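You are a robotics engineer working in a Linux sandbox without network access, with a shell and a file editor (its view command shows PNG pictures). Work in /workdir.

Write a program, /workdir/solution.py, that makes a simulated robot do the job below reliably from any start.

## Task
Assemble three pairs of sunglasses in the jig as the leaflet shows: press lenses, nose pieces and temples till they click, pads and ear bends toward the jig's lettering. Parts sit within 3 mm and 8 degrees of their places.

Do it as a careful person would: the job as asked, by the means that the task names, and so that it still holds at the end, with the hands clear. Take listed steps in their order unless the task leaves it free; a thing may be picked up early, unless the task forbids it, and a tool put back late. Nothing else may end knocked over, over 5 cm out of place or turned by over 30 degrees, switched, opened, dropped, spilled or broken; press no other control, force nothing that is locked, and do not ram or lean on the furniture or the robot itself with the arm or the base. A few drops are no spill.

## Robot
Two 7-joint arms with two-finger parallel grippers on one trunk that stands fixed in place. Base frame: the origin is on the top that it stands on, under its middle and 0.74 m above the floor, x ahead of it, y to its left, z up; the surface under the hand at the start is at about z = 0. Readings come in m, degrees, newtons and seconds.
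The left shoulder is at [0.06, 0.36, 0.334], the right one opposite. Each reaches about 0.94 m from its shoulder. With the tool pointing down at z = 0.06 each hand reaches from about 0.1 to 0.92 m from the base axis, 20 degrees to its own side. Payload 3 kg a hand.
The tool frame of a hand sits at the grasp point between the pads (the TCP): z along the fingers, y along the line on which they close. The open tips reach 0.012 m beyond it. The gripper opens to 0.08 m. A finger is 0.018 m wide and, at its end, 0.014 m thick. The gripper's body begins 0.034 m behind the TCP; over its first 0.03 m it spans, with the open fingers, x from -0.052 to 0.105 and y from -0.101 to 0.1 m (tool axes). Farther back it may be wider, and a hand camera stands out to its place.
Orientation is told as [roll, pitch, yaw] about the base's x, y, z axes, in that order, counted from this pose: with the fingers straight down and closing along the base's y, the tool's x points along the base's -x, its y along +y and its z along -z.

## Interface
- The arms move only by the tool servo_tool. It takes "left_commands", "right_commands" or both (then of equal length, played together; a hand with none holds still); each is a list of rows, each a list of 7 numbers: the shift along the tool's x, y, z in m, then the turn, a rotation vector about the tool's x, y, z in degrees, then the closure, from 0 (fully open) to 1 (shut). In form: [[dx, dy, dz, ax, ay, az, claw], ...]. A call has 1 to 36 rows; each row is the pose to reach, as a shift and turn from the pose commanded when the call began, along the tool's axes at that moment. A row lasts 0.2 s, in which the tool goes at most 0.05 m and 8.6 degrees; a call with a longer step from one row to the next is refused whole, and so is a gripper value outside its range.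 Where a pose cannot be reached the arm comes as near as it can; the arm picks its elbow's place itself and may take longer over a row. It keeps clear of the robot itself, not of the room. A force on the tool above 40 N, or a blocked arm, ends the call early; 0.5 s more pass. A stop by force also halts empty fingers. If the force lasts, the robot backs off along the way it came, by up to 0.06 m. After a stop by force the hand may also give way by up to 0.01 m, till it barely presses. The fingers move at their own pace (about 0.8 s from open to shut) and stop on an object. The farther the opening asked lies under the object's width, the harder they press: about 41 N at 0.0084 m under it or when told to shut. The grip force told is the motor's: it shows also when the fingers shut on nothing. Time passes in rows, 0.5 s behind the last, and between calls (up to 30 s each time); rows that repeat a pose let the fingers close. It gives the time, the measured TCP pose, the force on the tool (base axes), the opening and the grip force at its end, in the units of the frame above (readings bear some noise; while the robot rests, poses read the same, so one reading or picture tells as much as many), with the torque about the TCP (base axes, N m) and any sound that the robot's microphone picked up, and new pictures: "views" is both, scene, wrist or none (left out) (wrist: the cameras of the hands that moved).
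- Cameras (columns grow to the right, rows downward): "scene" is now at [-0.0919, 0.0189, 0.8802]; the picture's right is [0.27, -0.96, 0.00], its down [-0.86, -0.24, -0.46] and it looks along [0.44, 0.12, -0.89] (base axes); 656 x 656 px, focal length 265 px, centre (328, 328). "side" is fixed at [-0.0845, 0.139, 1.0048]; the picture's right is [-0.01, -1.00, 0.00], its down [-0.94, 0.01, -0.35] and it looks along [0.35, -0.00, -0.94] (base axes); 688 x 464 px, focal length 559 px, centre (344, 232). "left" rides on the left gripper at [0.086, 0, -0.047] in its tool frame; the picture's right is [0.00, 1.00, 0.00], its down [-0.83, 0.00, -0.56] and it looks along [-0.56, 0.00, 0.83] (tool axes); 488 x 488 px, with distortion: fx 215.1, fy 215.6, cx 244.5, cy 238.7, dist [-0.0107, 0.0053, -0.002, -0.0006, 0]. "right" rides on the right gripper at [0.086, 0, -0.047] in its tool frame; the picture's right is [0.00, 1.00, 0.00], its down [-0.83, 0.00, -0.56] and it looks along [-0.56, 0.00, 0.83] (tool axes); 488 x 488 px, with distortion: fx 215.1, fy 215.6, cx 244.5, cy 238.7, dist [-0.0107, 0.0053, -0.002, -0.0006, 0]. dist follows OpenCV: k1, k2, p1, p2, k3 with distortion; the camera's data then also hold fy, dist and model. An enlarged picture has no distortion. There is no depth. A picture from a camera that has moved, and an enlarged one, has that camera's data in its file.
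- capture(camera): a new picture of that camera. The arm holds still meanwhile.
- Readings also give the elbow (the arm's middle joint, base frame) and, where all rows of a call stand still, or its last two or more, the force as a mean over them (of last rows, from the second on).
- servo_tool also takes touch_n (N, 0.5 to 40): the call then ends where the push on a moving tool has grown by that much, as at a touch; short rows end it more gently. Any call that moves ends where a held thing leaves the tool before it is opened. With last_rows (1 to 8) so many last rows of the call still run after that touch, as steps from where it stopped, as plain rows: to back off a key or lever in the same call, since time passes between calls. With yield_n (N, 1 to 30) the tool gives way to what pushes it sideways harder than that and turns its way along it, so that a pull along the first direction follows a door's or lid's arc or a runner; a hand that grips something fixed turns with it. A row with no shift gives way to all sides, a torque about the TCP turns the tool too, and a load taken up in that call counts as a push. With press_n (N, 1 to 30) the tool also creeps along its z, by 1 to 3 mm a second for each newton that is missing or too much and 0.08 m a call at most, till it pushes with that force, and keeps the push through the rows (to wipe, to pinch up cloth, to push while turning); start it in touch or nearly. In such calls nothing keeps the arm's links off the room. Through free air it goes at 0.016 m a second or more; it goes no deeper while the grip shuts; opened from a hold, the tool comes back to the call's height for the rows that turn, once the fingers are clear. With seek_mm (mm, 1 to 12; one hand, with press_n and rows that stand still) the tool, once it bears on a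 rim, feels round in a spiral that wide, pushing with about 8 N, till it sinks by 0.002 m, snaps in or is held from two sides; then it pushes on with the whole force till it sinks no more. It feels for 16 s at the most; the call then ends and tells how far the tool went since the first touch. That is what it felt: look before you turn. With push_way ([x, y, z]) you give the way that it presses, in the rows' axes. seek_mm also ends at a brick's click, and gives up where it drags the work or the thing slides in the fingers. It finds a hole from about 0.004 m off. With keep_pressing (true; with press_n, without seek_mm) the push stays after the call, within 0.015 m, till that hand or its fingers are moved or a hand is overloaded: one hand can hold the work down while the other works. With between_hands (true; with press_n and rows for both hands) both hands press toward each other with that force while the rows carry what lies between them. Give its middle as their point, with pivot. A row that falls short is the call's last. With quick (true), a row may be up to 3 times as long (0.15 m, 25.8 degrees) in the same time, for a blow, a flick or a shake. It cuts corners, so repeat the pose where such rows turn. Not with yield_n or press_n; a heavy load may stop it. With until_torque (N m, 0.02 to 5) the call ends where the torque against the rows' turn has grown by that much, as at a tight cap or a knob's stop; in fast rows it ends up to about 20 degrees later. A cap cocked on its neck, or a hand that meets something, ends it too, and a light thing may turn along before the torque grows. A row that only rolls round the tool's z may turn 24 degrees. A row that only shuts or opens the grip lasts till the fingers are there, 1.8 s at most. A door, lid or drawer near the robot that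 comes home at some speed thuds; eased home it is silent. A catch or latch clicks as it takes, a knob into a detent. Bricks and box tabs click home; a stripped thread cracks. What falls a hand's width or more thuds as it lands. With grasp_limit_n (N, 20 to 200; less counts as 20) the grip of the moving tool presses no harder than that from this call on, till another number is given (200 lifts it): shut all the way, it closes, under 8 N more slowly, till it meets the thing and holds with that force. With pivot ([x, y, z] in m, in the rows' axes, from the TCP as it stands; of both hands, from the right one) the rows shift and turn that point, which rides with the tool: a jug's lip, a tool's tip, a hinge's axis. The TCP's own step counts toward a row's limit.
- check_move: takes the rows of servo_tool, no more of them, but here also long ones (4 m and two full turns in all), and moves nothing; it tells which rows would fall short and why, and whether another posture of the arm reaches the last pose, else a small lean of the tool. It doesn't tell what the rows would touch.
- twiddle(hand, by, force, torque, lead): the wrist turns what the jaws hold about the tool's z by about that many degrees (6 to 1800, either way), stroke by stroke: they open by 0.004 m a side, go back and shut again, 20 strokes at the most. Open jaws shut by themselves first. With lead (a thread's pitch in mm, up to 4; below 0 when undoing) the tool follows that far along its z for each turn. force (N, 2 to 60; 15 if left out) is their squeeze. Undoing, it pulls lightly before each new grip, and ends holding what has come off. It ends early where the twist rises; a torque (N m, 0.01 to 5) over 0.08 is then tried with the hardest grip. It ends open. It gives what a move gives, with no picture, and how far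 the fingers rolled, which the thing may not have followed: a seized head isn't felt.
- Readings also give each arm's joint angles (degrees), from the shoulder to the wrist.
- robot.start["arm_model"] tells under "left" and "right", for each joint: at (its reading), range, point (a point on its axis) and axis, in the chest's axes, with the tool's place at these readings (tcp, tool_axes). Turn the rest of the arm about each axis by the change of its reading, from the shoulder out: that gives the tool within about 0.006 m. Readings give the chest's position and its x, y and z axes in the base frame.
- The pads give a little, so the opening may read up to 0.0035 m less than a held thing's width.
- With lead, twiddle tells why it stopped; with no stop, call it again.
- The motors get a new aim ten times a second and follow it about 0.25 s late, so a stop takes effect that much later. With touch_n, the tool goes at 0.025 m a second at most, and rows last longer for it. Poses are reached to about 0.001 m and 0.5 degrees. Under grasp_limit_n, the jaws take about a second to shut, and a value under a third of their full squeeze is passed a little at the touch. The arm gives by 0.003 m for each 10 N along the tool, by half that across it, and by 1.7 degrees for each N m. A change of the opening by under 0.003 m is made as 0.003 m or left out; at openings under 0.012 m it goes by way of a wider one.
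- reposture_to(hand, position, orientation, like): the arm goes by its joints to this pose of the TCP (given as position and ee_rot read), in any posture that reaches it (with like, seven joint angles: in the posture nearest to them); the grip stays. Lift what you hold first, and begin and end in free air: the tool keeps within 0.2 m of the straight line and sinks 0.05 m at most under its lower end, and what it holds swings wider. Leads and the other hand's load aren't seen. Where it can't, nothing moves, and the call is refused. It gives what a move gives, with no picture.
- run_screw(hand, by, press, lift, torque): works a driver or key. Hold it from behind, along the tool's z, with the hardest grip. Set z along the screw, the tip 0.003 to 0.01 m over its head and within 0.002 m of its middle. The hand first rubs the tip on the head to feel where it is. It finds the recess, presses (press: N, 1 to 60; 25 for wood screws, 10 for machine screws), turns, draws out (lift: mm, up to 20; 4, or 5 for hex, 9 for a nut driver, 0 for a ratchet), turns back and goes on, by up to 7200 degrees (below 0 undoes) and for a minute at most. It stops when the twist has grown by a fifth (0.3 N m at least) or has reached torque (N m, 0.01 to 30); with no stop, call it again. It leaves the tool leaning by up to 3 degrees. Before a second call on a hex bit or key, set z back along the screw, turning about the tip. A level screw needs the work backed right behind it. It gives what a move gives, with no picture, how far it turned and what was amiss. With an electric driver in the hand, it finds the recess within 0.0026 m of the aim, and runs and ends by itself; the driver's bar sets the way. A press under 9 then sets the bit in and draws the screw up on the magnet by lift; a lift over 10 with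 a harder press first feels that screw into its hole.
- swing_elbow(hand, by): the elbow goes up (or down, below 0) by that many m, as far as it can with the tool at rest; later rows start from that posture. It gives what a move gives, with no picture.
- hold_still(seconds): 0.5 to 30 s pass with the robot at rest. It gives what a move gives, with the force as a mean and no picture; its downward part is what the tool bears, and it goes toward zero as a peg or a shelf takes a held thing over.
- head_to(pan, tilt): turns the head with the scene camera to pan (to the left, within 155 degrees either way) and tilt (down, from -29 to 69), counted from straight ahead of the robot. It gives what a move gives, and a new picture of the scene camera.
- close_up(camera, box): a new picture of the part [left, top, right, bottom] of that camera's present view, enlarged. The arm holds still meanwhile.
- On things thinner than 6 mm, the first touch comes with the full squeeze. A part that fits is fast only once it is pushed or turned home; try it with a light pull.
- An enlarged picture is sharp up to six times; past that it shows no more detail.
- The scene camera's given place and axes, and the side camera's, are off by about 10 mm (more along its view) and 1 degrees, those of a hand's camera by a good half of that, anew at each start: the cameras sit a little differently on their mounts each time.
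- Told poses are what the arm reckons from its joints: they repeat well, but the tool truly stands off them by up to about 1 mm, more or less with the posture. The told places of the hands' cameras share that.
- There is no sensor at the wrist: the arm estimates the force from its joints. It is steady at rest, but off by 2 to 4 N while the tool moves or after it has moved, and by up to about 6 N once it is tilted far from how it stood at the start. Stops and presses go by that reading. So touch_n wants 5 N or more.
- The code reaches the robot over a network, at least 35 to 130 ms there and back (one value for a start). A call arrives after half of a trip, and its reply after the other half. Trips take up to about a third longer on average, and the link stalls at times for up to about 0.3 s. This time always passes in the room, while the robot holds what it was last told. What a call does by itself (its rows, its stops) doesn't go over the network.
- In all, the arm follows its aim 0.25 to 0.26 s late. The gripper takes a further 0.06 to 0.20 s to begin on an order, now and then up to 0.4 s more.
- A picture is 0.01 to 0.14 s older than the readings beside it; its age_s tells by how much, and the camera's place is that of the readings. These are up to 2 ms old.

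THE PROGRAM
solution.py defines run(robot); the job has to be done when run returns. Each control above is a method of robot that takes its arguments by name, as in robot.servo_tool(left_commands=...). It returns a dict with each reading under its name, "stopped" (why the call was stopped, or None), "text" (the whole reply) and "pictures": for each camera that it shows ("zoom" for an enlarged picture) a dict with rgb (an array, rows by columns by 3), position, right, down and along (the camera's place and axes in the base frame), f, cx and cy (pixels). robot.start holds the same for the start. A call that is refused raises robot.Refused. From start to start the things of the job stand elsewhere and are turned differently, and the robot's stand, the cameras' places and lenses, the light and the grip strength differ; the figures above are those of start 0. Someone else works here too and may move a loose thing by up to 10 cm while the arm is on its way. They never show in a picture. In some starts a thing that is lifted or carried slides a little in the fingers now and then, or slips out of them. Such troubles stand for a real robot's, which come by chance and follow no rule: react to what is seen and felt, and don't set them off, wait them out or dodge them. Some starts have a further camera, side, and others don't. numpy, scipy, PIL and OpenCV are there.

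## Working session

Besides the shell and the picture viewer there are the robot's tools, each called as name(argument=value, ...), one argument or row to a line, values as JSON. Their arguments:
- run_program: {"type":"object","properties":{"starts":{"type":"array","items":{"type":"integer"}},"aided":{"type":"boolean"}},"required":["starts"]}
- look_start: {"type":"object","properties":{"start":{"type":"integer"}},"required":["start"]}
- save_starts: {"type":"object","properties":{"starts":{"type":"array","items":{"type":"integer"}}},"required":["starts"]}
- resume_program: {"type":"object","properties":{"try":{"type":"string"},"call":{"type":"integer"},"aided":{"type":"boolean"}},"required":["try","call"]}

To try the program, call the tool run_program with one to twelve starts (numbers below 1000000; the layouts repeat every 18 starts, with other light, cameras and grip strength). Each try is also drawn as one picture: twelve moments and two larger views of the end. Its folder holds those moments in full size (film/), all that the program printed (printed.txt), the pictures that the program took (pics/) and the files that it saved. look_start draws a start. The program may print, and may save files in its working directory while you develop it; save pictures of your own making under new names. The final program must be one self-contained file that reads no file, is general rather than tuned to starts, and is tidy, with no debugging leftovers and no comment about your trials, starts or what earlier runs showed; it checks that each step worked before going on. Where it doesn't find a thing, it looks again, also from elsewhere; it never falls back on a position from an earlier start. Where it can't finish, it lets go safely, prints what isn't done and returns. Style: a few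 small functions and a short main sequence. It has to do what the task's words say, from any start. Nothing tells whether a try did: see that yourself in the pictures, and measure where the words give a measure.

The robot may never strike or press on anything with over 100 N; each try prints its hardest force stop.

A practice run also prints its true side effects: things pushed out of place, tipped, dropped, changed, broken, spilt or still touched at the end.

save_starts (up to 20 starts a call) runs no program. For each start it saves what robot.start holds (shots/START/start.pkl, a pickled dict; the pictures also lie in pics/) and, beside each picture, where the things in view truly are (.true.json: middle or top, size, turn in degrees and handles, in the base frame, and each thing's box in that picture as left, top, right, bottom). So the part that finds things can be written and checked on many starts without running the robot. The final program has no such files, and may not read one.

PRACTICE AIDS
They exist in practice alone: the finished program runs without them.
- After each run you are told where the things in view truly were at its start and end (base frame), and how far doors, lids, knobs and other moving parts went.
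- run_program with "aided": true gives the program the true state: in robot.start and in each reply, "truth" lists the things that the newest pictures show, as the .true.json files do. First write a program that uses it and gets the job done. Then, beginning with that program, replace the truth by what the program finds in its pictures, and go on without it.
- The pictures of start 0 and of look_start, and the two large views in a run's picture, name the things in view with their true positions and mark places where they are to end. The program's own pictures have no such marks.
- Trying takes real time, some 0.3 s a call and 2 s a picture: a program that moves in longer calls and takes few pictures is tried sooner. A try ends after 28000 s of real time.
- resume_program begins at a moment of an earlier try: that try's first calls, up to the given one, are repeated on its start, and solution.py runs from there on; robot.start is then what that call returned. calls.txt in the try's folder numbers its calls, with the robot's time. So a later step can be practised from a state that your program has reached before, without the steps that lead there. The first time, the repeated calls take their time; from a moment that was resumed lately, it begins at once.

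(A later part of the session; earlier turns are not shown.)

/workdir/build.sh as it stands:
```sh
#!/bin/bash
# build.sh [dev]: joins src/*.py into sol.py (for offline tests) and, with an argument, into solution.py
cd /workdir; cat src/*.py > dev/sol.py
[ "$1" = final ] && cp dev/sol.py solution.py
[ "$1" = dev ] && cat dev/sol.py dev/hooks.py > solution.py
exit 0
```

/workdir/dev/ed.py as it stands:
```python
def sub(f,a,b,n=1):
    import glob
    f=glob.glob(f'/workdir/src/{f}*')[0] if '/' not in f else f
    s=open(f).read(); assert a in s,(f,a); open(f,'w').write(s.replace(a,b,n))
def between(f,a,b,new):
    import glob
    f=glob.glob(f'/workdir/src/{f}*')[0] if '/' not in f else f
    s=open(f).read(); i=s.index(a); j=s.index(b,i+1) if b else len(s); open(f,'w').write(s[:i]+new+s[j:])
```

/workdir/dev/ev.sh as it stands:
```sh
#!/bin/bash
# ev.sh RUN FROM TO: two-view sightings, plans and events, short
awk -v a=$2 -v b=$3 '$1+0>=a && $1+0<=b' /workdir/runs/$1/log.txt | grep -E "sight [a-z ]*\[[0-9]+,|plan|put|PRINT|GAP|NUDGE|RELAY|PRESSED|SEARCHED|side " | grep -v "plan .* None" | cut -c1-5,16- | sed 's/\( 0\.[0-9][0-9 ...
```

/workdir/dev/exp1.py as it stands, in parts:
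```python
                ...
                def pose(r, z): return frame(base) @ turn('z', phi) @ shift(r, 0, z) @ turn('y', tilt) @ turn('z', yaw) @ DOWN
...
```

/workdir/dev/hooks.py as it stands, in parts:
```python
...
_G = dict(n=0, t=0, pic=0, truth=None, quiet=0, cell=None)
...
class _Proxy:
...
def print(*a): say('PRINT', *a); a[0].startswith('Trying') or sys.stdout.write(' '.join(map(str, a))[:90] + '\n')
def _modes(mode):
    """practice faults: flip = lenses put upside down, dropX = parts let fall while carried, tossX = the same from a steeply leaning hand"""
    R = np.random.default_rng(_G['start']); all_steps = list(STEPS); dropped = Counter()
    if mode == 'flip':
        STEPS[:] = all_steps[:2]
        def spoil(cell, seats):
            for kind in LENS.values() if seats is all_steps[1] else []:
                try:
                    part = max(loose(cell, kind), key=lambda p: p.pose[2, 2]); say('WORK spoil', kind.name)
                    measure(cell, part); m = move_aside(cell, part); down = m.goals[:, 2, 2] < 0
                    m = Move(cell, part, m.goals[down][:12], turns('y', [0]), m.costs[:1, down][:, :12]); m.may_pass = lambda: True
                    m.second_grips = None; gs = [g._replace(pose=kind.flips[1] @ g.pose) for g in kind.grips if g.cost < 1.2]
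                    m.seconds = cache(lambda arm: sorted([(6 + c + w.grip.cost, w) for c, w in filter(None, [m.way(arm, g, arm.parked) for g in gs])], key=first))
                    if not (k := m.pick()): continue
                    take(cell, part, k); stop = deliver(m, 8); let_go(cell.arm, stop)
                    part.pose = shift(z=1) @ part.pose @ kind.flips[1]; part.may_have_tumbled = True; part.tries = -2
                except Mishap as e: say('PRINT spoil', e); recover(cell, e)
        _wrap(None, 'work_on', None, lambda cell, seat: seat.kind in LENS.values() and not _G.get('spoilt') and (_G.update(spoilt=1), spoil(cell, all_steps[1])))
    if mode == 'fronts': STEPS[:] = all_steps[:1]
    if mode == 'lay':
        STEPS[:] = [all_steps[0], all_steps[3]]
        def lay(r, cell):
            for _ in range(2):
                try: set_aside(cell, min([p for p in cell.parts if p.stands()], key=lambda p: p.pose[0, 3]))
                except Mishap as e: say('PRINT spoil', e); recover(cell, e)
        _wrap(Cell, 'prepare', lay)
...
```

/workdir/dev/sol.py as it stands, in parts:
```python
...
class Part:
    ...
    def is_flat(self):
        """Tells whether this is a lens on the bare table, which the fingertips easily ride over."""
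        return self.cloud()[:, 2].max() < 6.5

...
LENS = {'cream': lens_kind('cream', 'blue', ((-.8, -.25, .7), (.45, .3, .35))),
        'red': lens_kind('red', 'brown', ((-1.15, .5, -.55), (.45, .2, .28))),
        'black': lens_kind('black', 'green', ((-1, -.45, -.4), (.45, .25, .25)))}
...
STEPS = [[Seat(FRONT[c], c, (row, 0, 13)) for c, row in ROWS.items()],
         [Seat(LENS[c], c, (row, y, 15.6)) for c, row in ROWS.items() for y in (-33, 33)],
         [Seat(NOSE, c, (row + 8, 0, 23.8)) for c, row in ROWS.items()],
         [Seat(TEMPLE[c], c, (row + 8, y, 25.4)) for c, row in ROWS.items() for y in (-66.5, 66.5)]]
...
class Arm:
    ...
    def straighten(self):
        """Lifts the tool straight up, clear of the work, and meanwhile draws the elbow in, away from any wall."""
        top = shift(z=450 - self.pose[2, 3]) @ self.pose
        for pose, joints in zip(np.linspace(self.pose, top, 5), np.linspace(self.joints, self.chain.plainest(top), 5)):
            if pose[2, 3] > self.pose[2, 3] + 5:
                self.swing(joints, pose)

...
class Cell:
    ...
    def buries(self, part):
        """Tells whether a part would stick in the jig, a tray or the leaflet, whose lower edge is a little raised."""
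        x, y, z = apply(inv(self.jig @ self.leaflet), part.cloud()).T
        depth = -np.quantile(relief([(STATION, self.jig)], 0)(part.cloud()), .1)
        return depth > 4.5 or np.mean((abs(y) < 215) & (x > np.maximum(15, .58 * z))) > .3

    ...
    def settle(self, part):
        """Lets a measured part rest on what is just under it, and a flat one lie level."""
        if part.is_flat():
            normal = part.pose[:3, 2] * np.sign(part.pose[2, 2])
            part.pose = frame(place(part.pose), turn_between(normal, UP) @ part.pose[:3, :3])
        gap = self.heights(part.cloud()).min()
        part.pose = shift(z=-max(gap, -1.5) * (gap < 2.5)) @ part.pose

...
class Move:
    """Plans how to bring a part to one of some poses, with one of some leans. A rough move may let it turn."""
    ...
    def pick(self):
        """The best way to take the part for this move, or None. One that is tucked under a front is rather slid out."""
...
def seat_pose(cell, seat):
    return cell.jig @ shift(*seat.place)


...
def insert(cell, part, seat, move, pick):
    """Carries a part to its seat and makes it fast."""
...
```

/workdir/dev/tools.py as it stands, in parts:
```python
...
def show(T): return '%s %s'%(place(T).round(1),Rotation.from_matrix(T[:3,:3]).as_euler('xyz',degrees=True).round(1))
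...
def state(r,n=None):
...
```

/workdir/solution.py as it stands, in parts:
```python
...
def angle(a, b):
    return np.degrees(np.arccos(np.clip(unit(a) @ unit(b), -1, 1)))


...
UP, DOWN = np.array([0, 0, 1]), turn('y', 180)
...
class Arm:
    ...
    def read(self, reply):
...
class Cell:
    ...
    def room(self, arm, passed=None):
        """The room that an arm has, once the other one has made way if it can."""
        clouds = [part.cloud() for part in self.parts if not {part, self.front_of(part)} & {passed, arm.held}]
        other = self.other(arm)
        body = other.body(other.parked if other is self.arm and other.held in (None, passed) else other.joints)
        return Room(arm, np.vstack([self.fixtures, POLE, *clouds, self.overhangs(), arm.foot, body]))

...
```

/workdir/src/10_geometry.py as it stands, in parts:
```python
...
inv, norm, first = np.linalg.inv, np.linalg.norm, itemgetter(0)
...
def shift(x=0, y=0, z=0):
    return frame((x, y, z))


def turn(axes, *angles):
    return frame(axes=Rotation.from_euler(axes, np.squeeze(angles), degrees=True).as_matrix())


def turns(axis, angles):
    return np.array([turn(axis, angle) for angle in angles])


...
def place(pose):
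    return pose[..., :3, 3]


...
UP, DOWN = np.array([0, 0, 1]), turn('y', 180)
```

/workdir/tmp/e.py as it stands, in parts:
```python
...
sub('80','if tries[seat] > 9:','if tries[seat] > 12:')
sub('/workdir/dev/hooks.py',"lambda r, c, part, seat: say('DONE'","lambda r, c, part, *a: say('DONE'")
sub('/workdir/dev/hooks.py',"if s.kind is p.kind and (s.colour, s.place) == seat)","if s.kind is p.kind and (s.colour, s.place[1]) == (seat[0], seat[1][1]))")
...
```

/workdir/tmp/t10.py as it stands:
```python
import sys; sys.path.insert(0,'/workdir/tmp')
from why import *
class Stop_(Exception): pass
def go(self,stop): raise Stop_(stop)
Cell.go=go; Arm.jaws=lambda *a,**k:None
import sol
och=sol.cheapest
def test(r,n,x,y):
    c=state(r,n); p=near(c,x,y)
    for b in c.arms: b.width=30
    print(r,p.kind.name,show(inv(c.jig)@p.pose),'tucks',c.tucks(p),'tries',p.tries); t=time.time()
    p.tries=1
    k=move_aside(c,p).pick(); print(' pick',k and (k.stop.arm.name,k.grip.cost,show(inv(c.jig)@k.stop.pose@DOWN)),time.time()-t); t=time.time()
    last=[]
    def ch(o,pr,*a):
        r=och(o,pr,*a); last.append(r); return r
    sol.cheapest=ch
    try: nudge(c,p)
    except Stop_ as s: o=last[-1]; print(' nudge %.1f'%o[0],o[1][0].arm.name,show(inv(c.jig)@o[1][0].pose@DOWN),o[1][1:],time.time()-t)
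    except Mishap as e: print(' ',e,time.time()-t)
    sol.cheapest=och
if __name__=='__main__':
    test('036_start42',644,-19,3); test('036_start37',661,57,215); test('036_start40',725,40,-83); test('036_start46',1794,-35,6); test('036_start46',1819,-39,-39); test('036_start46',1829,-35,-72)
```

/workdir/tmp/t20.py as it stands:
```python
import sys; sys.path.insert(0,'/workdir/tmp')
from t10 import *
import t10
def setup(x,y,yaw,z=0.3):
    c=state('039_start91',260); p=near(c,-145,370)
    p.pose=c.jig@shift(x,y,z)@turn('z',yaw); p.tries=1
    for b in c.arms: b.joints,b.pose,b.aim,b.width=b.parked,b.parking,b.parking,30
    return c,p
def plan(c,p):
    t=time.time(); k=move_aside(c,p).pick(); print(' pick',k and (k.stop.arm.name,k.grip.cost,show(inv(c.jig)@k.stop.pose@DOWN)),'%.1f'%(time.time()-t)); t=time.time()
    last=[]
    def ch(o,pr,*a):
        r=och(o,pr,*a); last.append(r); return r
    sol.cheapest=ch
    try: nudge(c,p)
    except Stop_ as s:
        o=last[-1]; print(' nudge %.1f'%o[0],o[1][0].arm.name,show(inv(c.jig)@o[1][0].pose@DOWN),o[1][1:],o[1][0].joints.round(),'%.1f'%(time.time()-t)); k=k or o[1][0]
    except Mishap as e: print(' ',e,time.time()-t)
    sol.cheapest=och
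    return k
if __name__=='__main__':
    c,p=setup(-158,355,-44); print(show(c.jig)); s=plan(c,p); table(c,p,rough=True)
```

```bash
cd /workdir; cat > tmp/t32.py <<'E'
import sys; sys.path.insert(0,'/workdir/tmp')
from t20 import *
def go1(r,n,x,y,yaw):
    c=state(r,n); p=next(q for q in c.parts if q.kind is LENS['cream'] and not q.seat)
    p.pose=c.jig@shift(x,y,.3)@turn('z',yaw)@turn('x',2); c.settle(p); p.tries=1
    for b in c.arms: b.joints,b.pose,b.aim,b.width=b.parked,b.parking,b.parking,30
    print(r,x,y,yaw,show(inv(c.jig)@p.pose),'buries',c.buries(p),'flat',p.is_flat())
    seat=next(s for s in STEPS[1] if s.kind is p.kind and s.place[1]>0)
    k=Move(c,p,seat_pose(c,seat)[None],turns('x',p.kind.leans)).pick(); print(' direct',k and (k.stop.arm.name,k.grip.cost,show(inv(c.jig)@k.stop.pose@DOWN)))
    plan(c,p)
for a in [(-204,-134,51),(-222,-141,102),(133,134,8),(150,150,154),(153,153,138),(168,164,97),(160,0,30),(150,-200,120)]: go1('046_start116',1010,*a)
for a in [(-165,-220,134),(-175,-113,61)]: go1('046_start118',650,*a)
E
python tmp/t32.py
```

```text
046_start116 -204 -134 51 [-204.  -134.     1.8] [ 0.  0. 51.] buries False flat True
 direct None
 pick ('left', 2.5, '[-203.4 -133.2   14.5] [ 0. 20. 51.]') 1.3
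 nudge 12.1 left [-216.2 -169.    14.3] [   0.   -15.  -119.9] (array([35.  , 60.62,  0.  ]), 0) [ 51.  39.  27. 119. -21.  16. -29.] 1.8
046_start116 -222 -141 102 [-222.  -141.     1.8] [  0.   0. 102.] buries False flat True
 direct ('left', 0.5, '[-221.  -140.8   14.5] [-0. 20. 12.]')
 pick ('left', 0.5, '[-221.  -140.8   14.5] [ 0. 20. 12.]') 1.0
 nudge 15.0 left [-195.4 -166.4   14.4] [-0.  30.   0.1] (array([-35.  ,  60.62,   0.  ]), 0) [ 53.  43.  23. 104.  18.  47.  58.] 1.9
046_start116 133 134 8 [133.  134.    1.8] [0. 0. 8.] buries False flat True
 direct None
 pick ('left', 2.0, '[133.  134.   13.3] [ 0. -0.  8.]') 1.8
 nudge 10.3 left [123.  173.8  13.3] [0.  0.  0.1] (array([  7.81, -44.32,   0.  ]), 0) [ 32.  24.  -0. 135.  -0.  21.  32.] 0.5
046_start116 150 150 154 [150.  150.    1.8] [  0.   0. 154.] buries False flat True
 direct None
 pick None 6.3
 nudge 11.3 left [144.5 109.6  13.3] [0.  0.  0.1] (array([-12.16,  68.94,   0.  ]), 0) [ 36.  29.  -0. 124.  -0.  26.  36.] 2.1
046_start116 153 153 138 [153.  153.    1.8] [  0.   0. 138.] buries False flat True
 direct None
 pick None 6.4
 nudge 14.0 left [150.1 114.6  14.3] [ -0.  -15.    0.1] (array([-12.16,  68.94,   0.  ]), 0) [ 60.  31. -21. 132.   4.   8.  38.] 8.8
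046_start116 168 164 97 [168.  164.    1.8] [ 0.  0. 97.] buries False flat True
 direct None
 pick None 7.0
 nudge 19.1 left [159.6 148.1  17.8] [ -0.  -15.    0.1] (array([-32.5 , -56.29,   0.  ]), 4) [ 56.  29. -21. 134.   6.   6.  33.] 27.8
046_start116 160 0 30 [160.    0.    1.8] [ 0.  0. 30.] buries False flat True
 direct None
 pick None 7.7
 nudge 17.3 left [145.   37.8  14.3] [ -0.  -15.    0.1] (array([  7.81, -44.32,   0.  ]), 0) [ 49.  33.  -8. 121. -23.  16.  64.] 23.8
046_start116 150 -200 120 [ 150.  -200.     1.8] [  0.   0. 120.] buries False flat True
 direct ('left', 0.25, '[ 149.5 -200.3   14.1] [  0. -10.  30.]')
 pick ('left', 0.25, '[ 149.5 -200.3   14.1] [  0. -10.  30.]') 1.9
 nudge 16.6 right [ 152.9 -235.4   14.3] [ -0.  -15.    0.1] (array([-7.81, 44.32,  0.  ]), 0) [ 11.  21.  -6. 152.  -4.  -7.  10.] 2.6
046_start118 -165 -220 134 [-165.  -220.     1.8] [  0.   0. 134.] buries False flat True
 direct ('right', 0.75, '[-163.9 -219.    14.4] [ 0. 30. 44.]')
 pick ('left', 0.0, '[-165.  -220.    13.3] [   0.   -0. -136.]') 1.8
 nudge 8.4 left [-166.2 -257.2   13.1] [ -0.   -0.  -29.8] (array([-7.81, 44.32,  0.  ]), 0) [ 56.  11.  15. 162. -20.   8.  60.] 1.0
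046_start118 -175 -113 61 [-175.  -113.     1.8] [ 0.  0. 61.] buries False flat True
 direct ('right', 0.75, '[-173.7 -113.7   14.4] [  0.  30. -29.]')
 pick ('left', 0.0, '[-175.  -113.    13.3] [  0.  -0. 151.]') 1.9
 nudge 12.3 left [-211.1  -92.7   13.1] [ -0.   -0.  -29.8] (array([ 34.47, -28.93,   0.  ]), 0) [  83.   11.  -15.  162. -160.   -8. -161.] 1.0
```

```bash
cd /workdir; echo 0 > tmp/steps.txt
ls runs/046_start116/s | sort -n | tr '\n' ' '; ls runs/046_start118/s | sort -n | head -30 | tr '\n' ' '
```

```text
164.pkl 180.pkl 211.pkl 243.pkl 266.pkl 313.pkl 330.pkl 361.pkl 438.pkl 457.pkl 472.pkl 511.pkl 633.pkl 672.pkl 708.pkl 724.pkl 755.pkl 827.pkl 840.pkl 848.pkl 905.pkl 922.pkl 931.pkl 961.pkl 1016.pkl 1032.pkl 1051.pkl 1069.pkl 1089.pkl 1220.pkl 1244.pkl 1265.pkl 1283.pkl 1389.pkl 146.pkl 177.pkl 222.pkl 250.pkl 315.pkl 354.pkl 384.pkl 410.pkl 428.pkl 466.pkl 506.pkl 545.pkl 575.pkl 597.pkl 639.pkl 656.pkl 670.pkl 690.pkl 715.pkl 765.pkl 776.pkl 793.pkl 829.pkl 860.pkl 891.pkl 931.pkl 942.pkl 969.pkl 1076.pkl 1242.pkl 
```

run_program(
  starts=[117,24,82,89],
)

```text
start 117: the program ran to its end; ended at 284 s after 149 calls; force stops 0; side effects: none; picture: runs/048_start117/film.png
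truly, at the start (base frame, m): black sunglass front middle [0.146, -0.106, 0.006], turned 58.0 degrees; red sunglass front middle [0.199, 0.149, 0.015], turned -113.0 degrees; cream sunglass front middle [0.342, 0.013, 0.022], turned 123.0 degrees; square green lens middle [0.249, -0.237, 0.024], turned -88.0 degrees; black click-in temple middle [0.335, 0.273, 0.078], turned 180.0 degrees; square green lens middle [0.241, -0.329, 0.02], turned -89.0 degrees; black click-in temple middle [0.295, 0.273, 0.078], turned 180.0 degrees; nose piece middle [0.265, -0.171, 0.013], turned 45.0 degrees; round brown lens middle [0.378, -0.246, 0.024], turned -98.0 degrees; red click-in temple middle [0.255, 0.273, 0.078], turned 180.0 degrees; round brown lens middle [0.387, -0.312, 0.024], turned -90.0 degrees; red click-in temple middle [0.215, 0.273, 0.078], turned 180.0 degrees; nose piece middle [0.438, -0.214, 0.005], turned 70.0 degrees; oval blue lens middle [0.311, -0.247, 0.024], turned -90.0 degrees; cream click-in temple middle [0.415, 0.273, 0.078], turned 180.0 degrees; oval blue lens middle [0.312, -0.321, 0.024], turned -87.0 degrees
truly, at the end (base frame, m): black sunglass front middle [0.146, -0.106, 0.006], turned 58.0 degrees; red sunglass front middle [0.199, 0.149, 0.015], turned -113.0 degrees; cream sunglass front middle [0.342, 0.013, 0.022], turned 123.0 degrees; square green lens middle [0.249, -0.237, 0.024], turned -88.0 degrees; black click-in temple middle [0.335, 0.273, 0.078], turned 180.0 degrees; square green lens middle [0.241, -0.329, 0.02], turned -89.0 degrees; black click-in temple middle [0.295, 0.273, 0.078], turned 180.0 degrees; nose piece middle [0.265, -0.171, 0.013], turned 45.0 degrees; round brown lens middle [0.378, -0.246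, 0.024], turned -98.0 degrees; red click-in temple middle [0.255, 0.273, 0.078], turned 180.0 degrees; round brown lens middle [0.387, -0.312, 0.024], turned -90.0 degrees; red click-in temple middle [0.215, 0.273, 0.078], turned 180.0 degrees; nose piece middle [0.438, -0.214, 0.005], turned 70.0 degrees; oval blue lens middle [0.311, -0.247, 0.024], turned -90.0 degrees; cream click-in temple middle [0.415, 0.273, 0.078], turned 180.0 degrees; oval blue lens middle [0.312, -0.321, 0.024], turned -87.0 degrees
All parts are on their seats.

start 24: the program ran to its end; ended at 394 s after 189 calls; force stops 0; side effects: none; picture: runs/048_start24/film.png
truly, at the start (base frame, m): black sunglass front middle [0.165, 0.566, 0.006], turned -93.0 degrees; red sunglass front middle [0.359, 0.328, 0.024], turned -47.0 degrees; cream sunglass front middle [0.323, 0.147, 0.019], turned -33.0 degrees; square green lens middle [0.239, 0.015, 0.024], turned -86.0 degrees; black click-in temple middle [0.335, 0.523, 0.078], turned -180.0 degrees; square green lens middle [0.245, -0.053, 0.024], turned -92.0 degrees; black click-in temple middle [0.295, 0.523, 0.078], turned -180.0 degrees; nose piece middle [0.493, -0.152, 0.005], turned 148.0 degrees; round brown lens middle [0.387, 0.01, 0.024], turned -90.0 degrees; red click-in temple middle [0.255, 0.523, 0.078], turned -180.0 degrees; round brown lens middle [0.387, -0.062, 0.024], turned -90.0 degrees; red click-in temple middle [0.215, 0.523, 0.078], turned -180.0 degrees; nose piece middle [0.183, 0.141, 0.007], turned 66.0 degrees; oval blue lens middle [0.315, 0.01, 0.024], turned -90.0 degrees; cream click-in temple middle [0.415, 0.523, 0.078], turned -180.0 degrees; oval blue lens middle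 [0.315, -0.062, 0.024], turned -90.0 degrees
truly, at the end (base frame, m): black sunglass front middle [0.165, 0.566, 0.006], turned -93.0 degrees; red sunglass front middle [0.359, 0.328, 0.024], turned -47.0 degrees; cream sunglass front middle [0.323, 0.147, 0.019], turned -33.0 degrees; square green lens middle [0.239, 0.015, 0.024], turned -86.0 degrees; black click-in temple middle [0.335, 0.523, 0.078], turned -180.0 degrees; square green lens middle [0.245, -0.053, 0.024], turned -92.0 degrees; black click-in temple middle [0.295, 0.523, 0.078], turned -180.0 degrees; nose piece middle [0.493, -0.152, 0.005], turned 148.0 degrees; round brown lens middle [0.387, 0.01, 0.024], turned -90.0 degrees; red click-in temple middle [0.255, 0.523, 0.078], turned -180.0 degrees; round brown lens middle [0.387, -0.062, 0.024], turned -90.0 degrees; red click-in temple middle [0.215, 0.523, 0.078], turned -180.0 degrees; nose piece middle [0.183, 0.141, 0.007], turned 66.0 degrees; oval blue lens middle [0.315, 0.01, 0.024], turned -90.0 degrees; cream click-in temple middle [0.415, 0.523, 0.078], turned -180.0 degrees; oval blue lens middle [0.315, -0.062, 0.024], turned -90.0 degrees
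All parts are on their seats.

start 82: the program ran to its end; ended at 298 s after 146 calls; force stops 0; side effects: none; picture: runs/048_start82/film.png
truly, at the start (base frame, m): black sunglass front middle [0.127, 0.637, 0.006], turned -107.0 degrees; red sunglass front middle [0.256, 0.236, 0.023], turned -39.0 degrees; cream sunglass front middle [0.251, 0.438, 0.024], turned -100.0 degrees; square green lens middle [0.247, 0.119, 0.024], turned -91.0 degrees; black click-in temple middle [0.335, 0.623, 0.078], turned 180.0 degrees; square green lens middle [0.243, 0.038, 0.024], turned -90.0 degrees; black click-in temple middle [0.295, 0.623, 0.078], turned 180.0 degrees; nose piece middle [0.326, -0.107, 0.005], turned 104.0 degrees; round brown lens middle [0.387, 0.11, 0.024], turned -90.0 degrees; red click-in temple middle [0.255, 0.623, 0.078], turned 180.0 degrees; round brown lens middle [0.387, 0.044, 0.024], turned -92.0 degrees; red click-in temple middle [0.215, 0.623, 0.078], turned 180.0 degrees; nose piece middle [0.393, 0.245, 0.018], turned -150.0 degrees; oval blue lens middle [0.315, 0.11, 0.024], turned -90.0 degrees; cream click-in temple middle [0.415, 0.623, 0.078], turned 180.0 degrees; oval blue lens middle [0.315, 0.038, 0.024], turned -90.0 degrees
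truly, at the end (base frame, m): black sunglass front middle [0.127, 0.637, 0.006], turned -107.0 degrees; red sunglass front middle [0.256, 0.236, 0.023], turned -39.0 degrees; cream sunglass front middle [0.251, 0.438, 0.024], turned -100.0 degrees; square green lens middle [0.247, 0.119, 0.024], turned -91.0 degrees; black click-in temple middle [0.335, 0.623, 0.078], turned 180.0 degrees; square green lens middle [0.243, 0.038, 0.024], turned -90.0 degrees; black click-in temple middle [0.295, 0.623, 0.078], turned 180.0 degrees; nose piece middle [0.326, -0.107, 0.005], turned 104.0 degrees; round brown lens middle [0.387, 0.11, 0.024], turned -90.0 degrees; red click-in temple middle [0.255, 0.623, 0.078], turned 180.0 degrees; round brown lens middle [0.387, 0.044, 0.024], turned -92.0 degrees; red click-in temple middle [0.215, 0.623, 0.078], turned 180.0 degrees; nose piece middle [0.393, 0.245, 0.018], turned -150.0 degrees; oval blue lens middle [0.315, 0.11, 0.024], turned -90.0 degrees; cream click-in temple middle [0.415, 0.623, 0.078], turned 180.0 degrees; oval blue lens middle [0.315, 0.038, 0.024], turned -90.0 degrees
All parts are on their seats.

start 89: the program ran to its end; ended at 301 s after 157 calls; force stops 0; side effects: none; picture: runs/048_start89/film.png
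truly, at the start (base frame, m): black sunglass front middle [0.233, -0.089, 0.014], turned 3.0 degrees; red sunglass front middle [0.375, 0.114, 0.024], turned 160.0 degrees; cream sunglass front middle [0.273, 0.362, 0.006], turned -179.0 degrees; square green lens middle [0.293, -0.24, 0.024], turned -90.0 degrees; black click-in temple middle [0.385, 0.273, 0.078], turned 180.0 degrees; square green lens middle [0.291, -0.325, 0.023], turned -89.0 degrees; black click-in temple middle [0.345, 0.273, 0.078], turned 180.0 degrees; nose piece middle [0.362, -0.104, 0.018], turned 82.0 degrees; round brown lens middle [0.437, -0.24, 0.024], turned -90.0 degrees; red click-in temple middle [0.305, 0.273, 0.078], turned 180.0 degrees; round brown lens middle [0.43, -0.308, 0.024], turned -90.0 degrees; red click-in temple middle [0.265, 0.273, 0.078], turned 180.0 degrees; nose piece middle [0.506, -0.22, 0.005], turned -19.0 degrees; oval blue lens middle [0.362, -0.237, 0.024], turned -91.0 degrees; cream click-in temple middle [0.465, 0.273, 0.078], turned 180.0 degrees; oval blue lens middle [0.364, -0.308, 0.024], turned -93.0 degrees
truly, at the end (base frame, m): black sunglass front middle [0.233, -0.089, 0.014], turned 3.0 degrees; red sunglass front middle [0.375, 0.114, 0.024], turned 160.0 degrees; cream sunglass front middle [0.273, 0.362, 0.006], turned -179.0 degrees; square green lens middle [0.293, -0.24, 0.024], turned -90.0 degrees; black click-in temple middle [0.385, 0.273, 0.078], turned 180.0 degrees; square green lens middle [0.291, -0.325, 0.023], turned -89.0 degrees; black click-in temple middle [0.345, 0.273, 0.078], turned 180.0 degrees; nose piece middle [0.362, -0.104, 0.018], turned 82.0 degrees; round brown lens middle [0.437, -0.24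, 0.024], turned -90.0 degrees; red click-in temple middle [0.305, 0.273, 0.078], turned 180.0 degrees; round brown lens middle [0.43, -0.308, 0.024], turned -90.0 degrees; red click-in temple middle [0.265, 0.273, 0.078], turned 180.0 degrees; nose piece middle [0.506, -0.22, 0.005], turned -19.0 degrees; oval blue lens middle [0.362, -0.237, 0.024], turned -91.0 degrees; cream click-in temple middle [0.465, 0.273, 0.078], turned 180.0 degrees; oval blue lens middle [0.364, -0.308, 0.024], turned -93.0 degrees
All parts are on their seats.
```

```bash
cd /workdir; grep -c "leant" runs/048_*/log.txt; for s in 117 24 82 89; do head -11 runs/048_start$s/log.txt | cut -c1-130 | sed 's/  */ /g' | sed -n '1,5p;9,10p'; grep -E "PRINT|REFUSED" runs/048_start$s/log.txt | cut -c1-120 | head -4; done; echo 2 > tmp/steps.txt; echo "046_start116 1032" > tmp/resume.txt
```

```text
runs/048_start117/log.txt:0
runs/048_start24/log.txt:0
runs/048_start82/log.txt:0
runs/048_start89/log.txt:0
 1 1 1 . repos l [449.3 183.3 350.5] [0 0 0] F [ 1 0 -1] w80.0 q[ 47 -23 -21 138 -9 64 32] 
 2 2 1 . repos l [448.8 183.6 383.6] [0 0 0] F [ 2 0 -1] w80.0 q[ 40 -24 -13 135 -6 68 29] 
 3 3 1 . repos l [449.4 183.8 416.9] [0 0 0] F [ 1 0 -2] w80.0 q[ 32 -24 -6 131 -3 73 27] 
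 4 4 1 . repos l [449.1 183.5 450.5] [0 0 0] F [ 1 0 -1] w80.0 q[ 25 -24 0 126 0 78 24] 
 5 5 1 . repos r [ 629. -274.7 330.3] [0 0 0] F [-1 1 -2] w80.0 q[ 6 5 3 113 0 62 9] 
 9 9 1 . repos l [349.9 360. 699.7] [0 0 0] F [ 1 -1 -1] w80.0 q[ 0 -31 0 92 0 119 0] 
 10 11 1 . repos r [ 349.4 -360.2 700.1] [0 0 0] F [0 1 1] w80.0 q[ 0 -31 0 92 0 119 0] 
 147   277  105 PRINT All parts are on their seats.
 1 1 1 . repos l [296.7 422.9 367.3] [0 0 0] F [-1 1 -1] w80.0 q[ -1 -62 -11 161 -9 81 -5] 
 2 2 1 . repos l [296.6 423. 394.5] [0 0 0] F [0 2 0] w80.0 q[ -5 -61 -7 157 -6 84 -8] 
 3 3 1 . repos l [296.3 423. 422.3] [0 0 0] F [-1 1 0] w80.0 q[-10 -60 -4 152 -3 87 -11] 
 4 4 1 . repos l [296.4 422.7 450.1] [0 0 0] F [0 1 0] w80.0 q[-15 -59 0 148 0 91 -15] 
 5 5 1 . repos r [553. 85. 369.2] [0 0 0] F [0 0 1] w80.0 q[37 20 6 86 -2 74 43] 
 9 10 1 . repos l [330.9 395.9 588.4] [0 0 0] F [-3 1 -1] w80.0 q[ -7 -45 0 120 0 105 -7] 
 10 11 1 . repos l [349.9 360. 700.4] [0 0 0] F [ 0 2 -1] w80.0 q[ 0 -31 0 92 0 119 0] 
 187   386  134 PRINT All parts are on their seats.
 1 1 1 . repos l [192.3 758.1 306.2] [0 0 0] F [ 0 0 -1] w79.9 q[-68 -20 -4 144 -2 56 -70] 
 2 2 1 . repos l [192.3 758.1 354.3] [0 0 0] F [ 1 -1 0] w79.9 q[-70 -23 -1 140 0 64 -71] 
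 3 3 1 . repos l [192.6 758.3 402.7] [0 0 0] F [ 1 -1 -2] w79.9 q[-70 -25 -2 134 -1 71 -71] 
 4 4 1 . repos l [192.6 758.7 450. ] [0 0 0] F [ 1 0 -1] w79.9 q[-72 -25 0 127 0 78 -72] 
 5 5 1 . repos r [556.3 63.3 335.6] [0 0 0] F [0 0 1] w79.9 q[37 18 4 94 -2 68 41] 
 9 10 1 . repos l [366.9 580.5 585. ] [0 0 0] F [ 2 -2 -1] w79.9 q[-35 -28 0 109 0 99 -35] 
 10 12 1 . repos l [349.8 360.2 699.9] [0 0 0] F [1 1 0] w79.9 q[ 0 -31 0 92 0 119 0] 
 144   293  106 PRINT All parts are on their seats.
 1 1 1 . repos l [637.5 272.5 306. ] [0 0 0] F [0 1 2] w80.0 q[ 5 8 4 113 -1 60 9] 
 2 2 1 . repos l [637.4 272.6 354.4] [0 0 0] F [1 2 0] w80.0 q[ 5 5 4 109 0 66 9] 
 3 3 1 . repos l [638.1 272.7 402.4] [0 0 0] F [0 2 1] w80.0 q[ 5 4 4 103 0 73 9] 
 4 4 1 . repos l [637.9 272.7 450.4] [0 0 0] F [3 0 1] w80.0 q[ 5 4 4 96 0 80 9] 
 5 5 1 . repos r [ 479.7 -197.2 338.5] [0 0 0] F [0 2 1] w80.0 q[ 50 -19 -27 136 -10 62 29] 
 9 10 1 . repos l [349.6 359.8 700.1] [0 0 0] F [1 3 2] w80.0 q[ 2 -31 -1 92 0 119 1] 
 10 12 1 . repos r [ 349.8 -360.1 700.4] [0 0 0] F [0 3 1] w80.0 q[ 0 -31 0 92 0 119 0] 
 155   296  111 PRINT All parts are on their seats.
```

resume_program(
  try="046_start116",
  call=1032,
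)

```text
start 116: the program ran to its end; ended at 2115 s after 124 calls; force stops 2, the hardest at 40 N; side effects: none; picture: runs/049_start116/film.png
truly, at the start (base frame, m): black sunglass front middle [0.461, 0.12, 0.021], turned -121.0 degrees; red sunglass front middle [0.18, -0.2, 0.006], turned -82.0 degrees; cream sunglass front middle [0.374, -0.034, 0.023], turned -11.0 degrees; square green lens middle [0.293, -0.24, 0.024], turned -90.0 degrees; black click-in temple middle [0.385, 0.273, 0.078], turned -180.0 degrees; square green lens middle [0.293, -0.31, 0.024], turned -96.0 degrees; black click-in temple middle [0.345, 0.273, 0.078], turned -180.0 degrees; nose piece middle [0.499, -0.211, 0.005], turned -159.0 degrees; round brown lens middle [0.437, -0.24, 0.024], turned -90.0 degrees; red click-in temple middle [0.305, 0.273, 0.078], turned -180.0 degrees; round brown lens middle [0.432, -0.312, 0.024], turned -89.0 degrees; red click-in temple middle [0.265, 0.273, 0.078], turned -180.0 degrees; nose piece middle [0.432, -0.102, 0.018], turned -170.0 degrees; oval blue lens middle [0.365, -0.24, 0.024], turned -90.0 degrees; cream click-in temple middle [0.465, 0.273, 0.078], turned -180.0 degrees; oval blue lens middle [0.362, -0.357, 0.013], turned -96.0 degrees
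truly, at the end (base frame, m): black sunglass front middle [0.437, -0.08, 0.019], turned -90.0 degrees; red sunglass front middle [0.365, -0.08, 0.019], turned -90.0 degrees; cream sunglass front middle [0.293, -0.08, 0.019], turned -90.0 degrees; square green lens middle [0.439, -0.037, 0.02], turned -98.0 degrees; black click-in temple middle [0.385, 0.273, 0.078], turned -180.0 degrees; square green lens middle [0.437, -0.113, 0.017], turned -90.0 degrees; black click-in temple middle [0.345, 0.273, 0.078], turned -180.0 degrees; nose piece middle [0.498, -0.212, 0.005], turned -158.0 degrees; round brown lens middle [0.365, -0.048, 0.017], turned -103.0 degrees; red click-in temple middle [0.305, 0.273, 0.078], turned -180.0 degrees; round brown lens middle [0.365, -0.113, 0.016], turned -127.0 degrees; red click-in temple middle [0.265, 0.273, 0.078], turned -180.0 degrees; nose piece middle [0.201, 0.062, 0.005], turned -179.0 degrees; oval blue lens middle [0.293, -0.047, 0.016], turned 91.0 degrees; cream click-in temple middle [0.465, 0.273, 0.078], turned -180.0 degrees; oval blue lens middle [0.294, -0.113, 0.017], turned -89.0 degrees
All parts are on their seats.
```

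```bash
cd /workdir; bash dev/ev.sh 049_start116 0 3000; grep -E "STOP" runs/049_start116/log.txt | grep -v "as much as" | cut -c1-220
```

```text
1037 a blue lens is no longer where it was.
1055 SEARCHED missing []
1064 sight blue lens [279, 280] 0.51 [145 -88 2][-2 -1 4] 
1064 plan blue lens right cost 4 open 56 rough pick [145 -88 15][0 -12 10]
1072  goal [-165 20 1][0 0 -135]
1079 GAP blue lens 0.7
1092 sight blue lens [283, 284] 0.43 [-164 20 4][1 -1 46] 
1092 plan blue lens left cost 0 open 46 pick [-164 20 14][0 0 -43]
1117 ASIDE side same
1117  goal [-72 33 15][0 0 -0]
1124 GAP blue lens 5.2
1138 PRESSED blue lens True
1154 PRINT All parts are on their seats.
```

```bash
cd /workdir; rm tmp/resume.txt tmp/steps.txt; ls shots | sort -n | tr '\n' ' '; cat > tmp/e4.py <<'E'
import sys; sys.path.insert(0,'dev')
from ed import *
f='/workdir/dev/hooks.py'
sub(f,"""    if mode == 'flip':
        STEPS[:] = all_steps[:2]
""","""    if mode[:4] == 'flip':
        STEPS[:] = [all_steps[0], all_steps[1][::2]]
        if mode == 'flipdrag':
            every = strokes; globals()['strokes'] = lambda c, p: (s for s in every(c, p) if s[3] or not p.is_flat())
        if mode == 'fliptilt':
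            usual = approach_with; globals()['approach_with'] = lambda room, pose, kind, *a: None if _G.get('spoilt') == 2 and kind in LENS.values() and pose[2, 3] < 19 and not room.arm.held and angle(-pose[:3, 2], UP) < R.choice([8, 18, 28, 28]) else usual(room, pose, kind, *a)
""")
sub(f,"part.may_have_tumbled = True; part.tries = -2","part.may_have_tumbled = True; part.tries = -8; part.misses = 2 * (mode in ('flipshove', 'flipdrag'))")
sub(f,"spoil(cell, all_steps[1])))","spoil(cell, all_steps[1]), _G.update(spoilt=2)))")
E
python tmp/e4.py; ./build.sh dev; printf '36 flipshove\n38 flipdrag\n40 fliptilt\n46 fliptilt\n' > tmp/modes.txt; python -c "
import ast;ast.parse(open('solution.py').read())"
```

```text
0 1 2 3 4 5 6 7 8 9 10 11 12 13 14 15 16 17 36 37 38 39 40 42 44 45 109 127 145 163 
```

```bash
cd /workdir; printf '36 flipshove\n38 flipdrag\n40 fliptilt\n10 fliptilt\n' > tmp/modes.txt; cat tmp/modes.txt
```

```text
36 flipshove
38 flipdrag
40 fliptilt
10 fliptilt
```

run_program(
  starts=[36,38,40,10],
)

```text
start 36: the program ran to its end; ended at 1580 s after 804 calls; force stops 1, the hardest at 40 N; side effects: none; picture: runs/050_start36/film.png
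truly, at the start (base frame, m): black sunglass front middle [0.489, 0.165, 0.011], turned 92.0 degrees; red sunglass front middle [0.39, 0.154, 0.022], turned -84.0 degrees; cream sunglass front middle [0.385, -0.006, 0.019], turned -36.0 degrees; square green lens middle [0.292, -0.149, 0.024], turned -89.0 degrees; black click-in temple middle [0.385, 0.373, 0.078], turned 180.0 degrees; square green lens middle [0.293, -0.212, 0.024], turned -90.0 degrees; black click-in temple middle [0.345, 0.373, 0.078], turned 180.0 degrees; nose piece middle [0.151, 0.03, 0.005], turned -77.0 degrees; round brown lens middle [0.437, -0.14, 0.024], turned -90.0 degrees; red click-in temple middle [0.305, 0.373, 0.078], turned 180.0 degrees; round brown lens middle [0.429, -0.205, 0.024], turned -87.0 degrees; red click-in temple middle [0.265, 0.373, 0.078], turned 180.0 degrees; nose piece middle [0.192, 0.089, 0.005], turned 111.0 degrees; oval blue lens middle [0.365, -0.14, 0.024], turned -90.0 degrees; cream click-in temple middle [0.465, 0.373, 0.078], turned 180.0 degrees; oval blue lens middle [0.364, -0.225, 0.023], turned -93.0 degrees
truly, at the end (base frame, m): black sunglass front middle [0.437, 0.02, 0.019], turned -90.0 degrees; red sunglass front middle [0.365, 0.02, 0.019], turned -90.0 degrees; cream sunglass front middle [0.293, 0.02, 0.019], turned -90.0 degrees; square green lens middle [0.292, -0.149, 0.024], turned -89.0 degrees; black click-in temple middle [0.385, 0.373, 0.078], turned 180.0 degrees; square green lens middle [0.437, -0.013, 0.016], turned -90.0 degrees; black click-in temple middle [0.345, 0.373, 0.078], turned 180.0 degrees; nose piece middle [0.151, 0.03, 0.005], turned -77.0 degrees; round brown lens middle [0.365, -0.013, 0.016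], turned -135.0 degrees; red click-in temple middle [0.305, 0.373, 0.078], turned 180.0 degrees; round brown lens middle [0.429, -0.205, 0.024], turned -87.0 degrees; red click-in temple middle [0.265, 0.373, 0.078], turned 180.0 degrees; nose piece middle [0.192, 0.089, 0.005], turned 111.0 degrees; oval blue lens middle [0.293, -0.013, 0.016], turned -91.0 degrees; cream click-in temple middle [0.465, 0.373, 0.078], turned 180.0 degrees; oval blue lens middle [0.364, -0.225, 0.023], turned -93.0 degrees
All parts are on their seats.

start 38: the program ran to its end; ended at 1514 s after 811 calls; force stops 2, the hardest at 40 N; side effects: none; picture: runs/050_start38/film.png
truly, at the start (base frame, m): black sunglass front middle [0.552, 0.309, 0.006], turned 143.0 degrees; red sunglass front middle [0.319, 0.097, 0.02], turned -82.0 degrees; cream sunglass front middle [0.436, 0.148, 0.024], turned -96.0 degrees; square green lens middle [0.298, -0.237, 0.024], turned -82.0 degrees; black click-in temple middle [0.385, 0.273, 0.078], turned -180.0 degrees; square green lens middle [0.293, -0.312, 0.024], turned -90.0 degrees; black click-in temple middle [0.345, 0.273, 0.078], turned -180.0 degrees; nose piece middle [0.3, -0.168, 0.013], turned -48.0 degrees; round brown lens middle [0.43, -0.247, 0.024], turned -84.0 degrees; red click-in temple middle [0.305, 0.273, 0.078], turned -180.0 degrees; round brown lens middle [0.434, -0.313, 0.024], turned -87.0 degrees; red click-in temple middle [0.265, 0.273, 0.078], turned -180.0 degrees; nose piece middle [0.281, -0.393, 0.014], turned 112.0 degrees; oval blue lens middle [0.365, -0.24, 0.024], turned -90.0 degrees; cream click-in temple middle [0.465, 0.273, 0.078], turned -180.0 degrees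; oval blue lens middle [0.361, -0.314, 0.024], turned -90.0 degrees
truly, at the end (base frame, m): black sunglass front middle [0.437, -0.08, 0.019], turned -90.0 degrees; red sunglass front middle [0.365, -0.08, 0.019], turned -90.0 degrees; cream sunglass front middle [0.293, -0.08, 0.019], turned -90.0 degrees; square green lens middle [0.298, -0.237, 0.024], turned -82.0 degrees; black click-in temple middle [0.385, 0.273, 0.078], turned -180.0 degrees; square green lens middle [0.437, -0.113, 0.016], turned -90.0 degrees; black click-in temple middle [0.345, 0.273, 0.078], turned -180.0 degrees; nose piece middle [0.2, -0.06, 0.005], turned -89.0 degrees; round brown lens middle [0.43, -0.247, 0.024], turned -84.0 degrees; red click-in temple middle [0.305, 0.273, 0.078], turned -180.0 degrees; round brown lens middle [0.365, -0.113, 0.016], turned -138.0 degrees; red click-in temple middle [0.265, 0.273, 0.078], turned -180.0 degrees; nose piece middle [0.281, -0.393, 0.014], turned 112.0 degrees; oval blue lens middle [0.365, -0.24, 0.024], turned -90.0 degrees; cream click-in temple middle [0.465, 0.273, 0.078], turned -180.0 degrees; oval blue lens middle [0.293, -0.113, 0.016], turned -90.0 degrees
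All parts are on their seats.

start 40: the program ran to its end; ended at 1337 s after 677 calls; force stops 2, the hardest at 40 N; side effects: none; picture: runs/050_start40/film.png
truly, at the start (base frame, m): black sunglass front middle [0.187, 0.215, 0.006], turned 30.0 degrees; red sunglass front middle [0.246, 0.101, 0.016], turned -162.0 degrees; cream sunglass front middle [0.444, -0.028, 0.019], turned 4.0 degrees; square green lens middle [0.297, -0.134, 0.024], turned -91.0 degrees; black click-in temple middle [0.385, 0.373, 0.078], turned 180.0 degrees; square green lens middle [0.289, -0.215, 0.024], turned -92.0 degrees; black click-in temple middle [0.345, 0.373, 0.078], turned 180.0 degrees; nose piece middle [0.319, -0.273, 0.011], turned -121.0 degrees; round brown lens middle [0.437, -0.14, 0.024], turned -90.0 degrees; red click-in temple middle [0.305, 0.373, 0.078], turned 180.0 degrees; round brown lens middle [0.437, -0.212, 0.024], turned -90.0 degrees; red click-in temple middle [0.265, 0.373, 0.078], turned 180.0 degrees; nose piece middle [0.4, 0.051, 0.013], turned 179.0 degrees; oval blue lens middle [0.365, -0.14, 0.024], turned -90.0 degrees; cream click-in temple middle [0.465, 0.373, 0.078], turned 180.0 degrees; oval blue lens middle [0.365, -0.21, 0.024], turned -91.0 degrees
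truly, at the end (base frame, m): black sunglass front middle [0.437, 0.02, 0.019], turned -90.0 degrees; red sunglass front middle [0.365, 0.02, 0.019], turned -90.0 degrees; cream sunglass front middle [0.293, 0.02, 0.019], turned -90.0 degrees; square green lens middle [0.314, -0.097, 0.009], turned 30.0 degrees; black click-in temple middle [0.385, 0.373, 0.078], turned 180.0 degrees; square green lens middle [0.437, -0.013, 0.016], turned -90.0 degrees; black click-in temple middle [0.345, 0.373, 0.078], turned 180.0 degrees; nose piece middle [0.319, -0.273, 0.011], turned -121.0 degrees; round brown lens middle [0.148, 0.133, 0.002], turned -158.0 degrees; red click-in temple middle [0.305, 0.373, 0.078], turned 180.0 degrees; round brown lens middle [0.365, -0.013, 0.016], turned -111.0 degrees; red click-in temple middle [0.265, 0.373, 0.078], turned 180.0 degrees; nose piece middle [0.2, -0.078, 0.005], turned 135.0 degrees; oval blue lens middle [0.293, -0.013, 0.016], turned -92.0 degrees; cream click-in temple middle [0.465, 0.373, 0.078], turned 180.0 degrees; oval blue lens middle [0.203, 0.05, 0.002], turned 132.0 degrees
All parts are on their seats.

start 10: the program ran to its end; ended at 1168 s after 613 calls; force stops 1, the hardest at 40 N; side effects: none; picture: runs/050_start10/film.png
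truly, at the start (base frame, m): black sunglass front middle [0.127, 0.637, 0.006], turned -106.0 degrees; red sunglass front middle [0.256, 0.236, 0.023], turned -39.0 degrees; cream sunglass front middle [0.251, 0.438, 0.024], turned -99.0 degrees; square green lens middle [0.247, 0.119, 0.024], turned -91.0 degrees; black click-in temple middle [0.335, 0.623, 0.078], turned -180.0 degrees; square green lens middle [0.243, 0.038, 0.024], turned -90.0 degrees; black click-in temple middle [0.295, 0.623, 0.078], turned -180.0 degrees; nose piece middle [0.326, -0.107, 0.005], turned 104.0 degrees; round brown lens middle [0.387, 0.11, 0.024], turned -90.0 degrees; red click-in temple middle [0.255, 0.623, 0.078], turned -180.0 degrees; round brown lens middle [0.387, 0.044, 0.024], turned -92.0 degrees; red click-in temple middle [0.215, 0.623, 0.078], turned -180.0 degrees; nose piece middle [0.393, 0.245, 0.018], turned -150.0 degrees; oval blue lens middle [0.315, 0.11, 0.024], turned -90.0 degrees; cream click-in temple middle [0.415, 0.623, 0.078], turned -180.0 degrees; oval blue lens middle [0.315, 0.038, 0.024], turned -90.0 degrees
truly, at the end (base frame, m): black sunglass front middle [0.387, 0.27, 0.019], turned -90.0 degrees; red sunglass front middle [0.315, 0.27, 0.019], turned -90.0 degrees; cream sunglass front middle [0.243, 0.27, 0.019], turned -90.0 degrees; square green lens middle [0.387, 0.237, 0.016], turned -90.0 degrees; black click-in temple middle [0.335, 0.623, 0.078], turned -180.0 degrees; square green lens middle [0.181, 0.067, 0.005], turned -37.0 degrees; black click-in temple middle [0.295, 0.623, 0.078], turned -180.0 degrees; nose piece middle [0.326, -0.107, 0.005], turned 104.0 degrees; round brown lens middle [0.315, 0.237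, 0.016], turned 128.0 degrees; red click-in temple middle [0.255, 0.623, 0.078], turned -180.0 degrees; round brown lens middle [0.229, -0.117, 0.002], turned -81.0 degrees; red click-in temple middle [0.215, 0.623, 0.078], turned -180.0 degrees; nose piece middle [0.149, 0.091, 0.005], turned 44.0 degrees; oval blue lens middle [0.454, -0.104, 0.002], turned -136.0 degrees; cream click-in temple middle [0.415, 0.623, 0.078], turned -180.0 degrees; oval blue lens middle [0.243, 0.237, 0.016], turned -90.0 degrees
All parts are on their seats.
```

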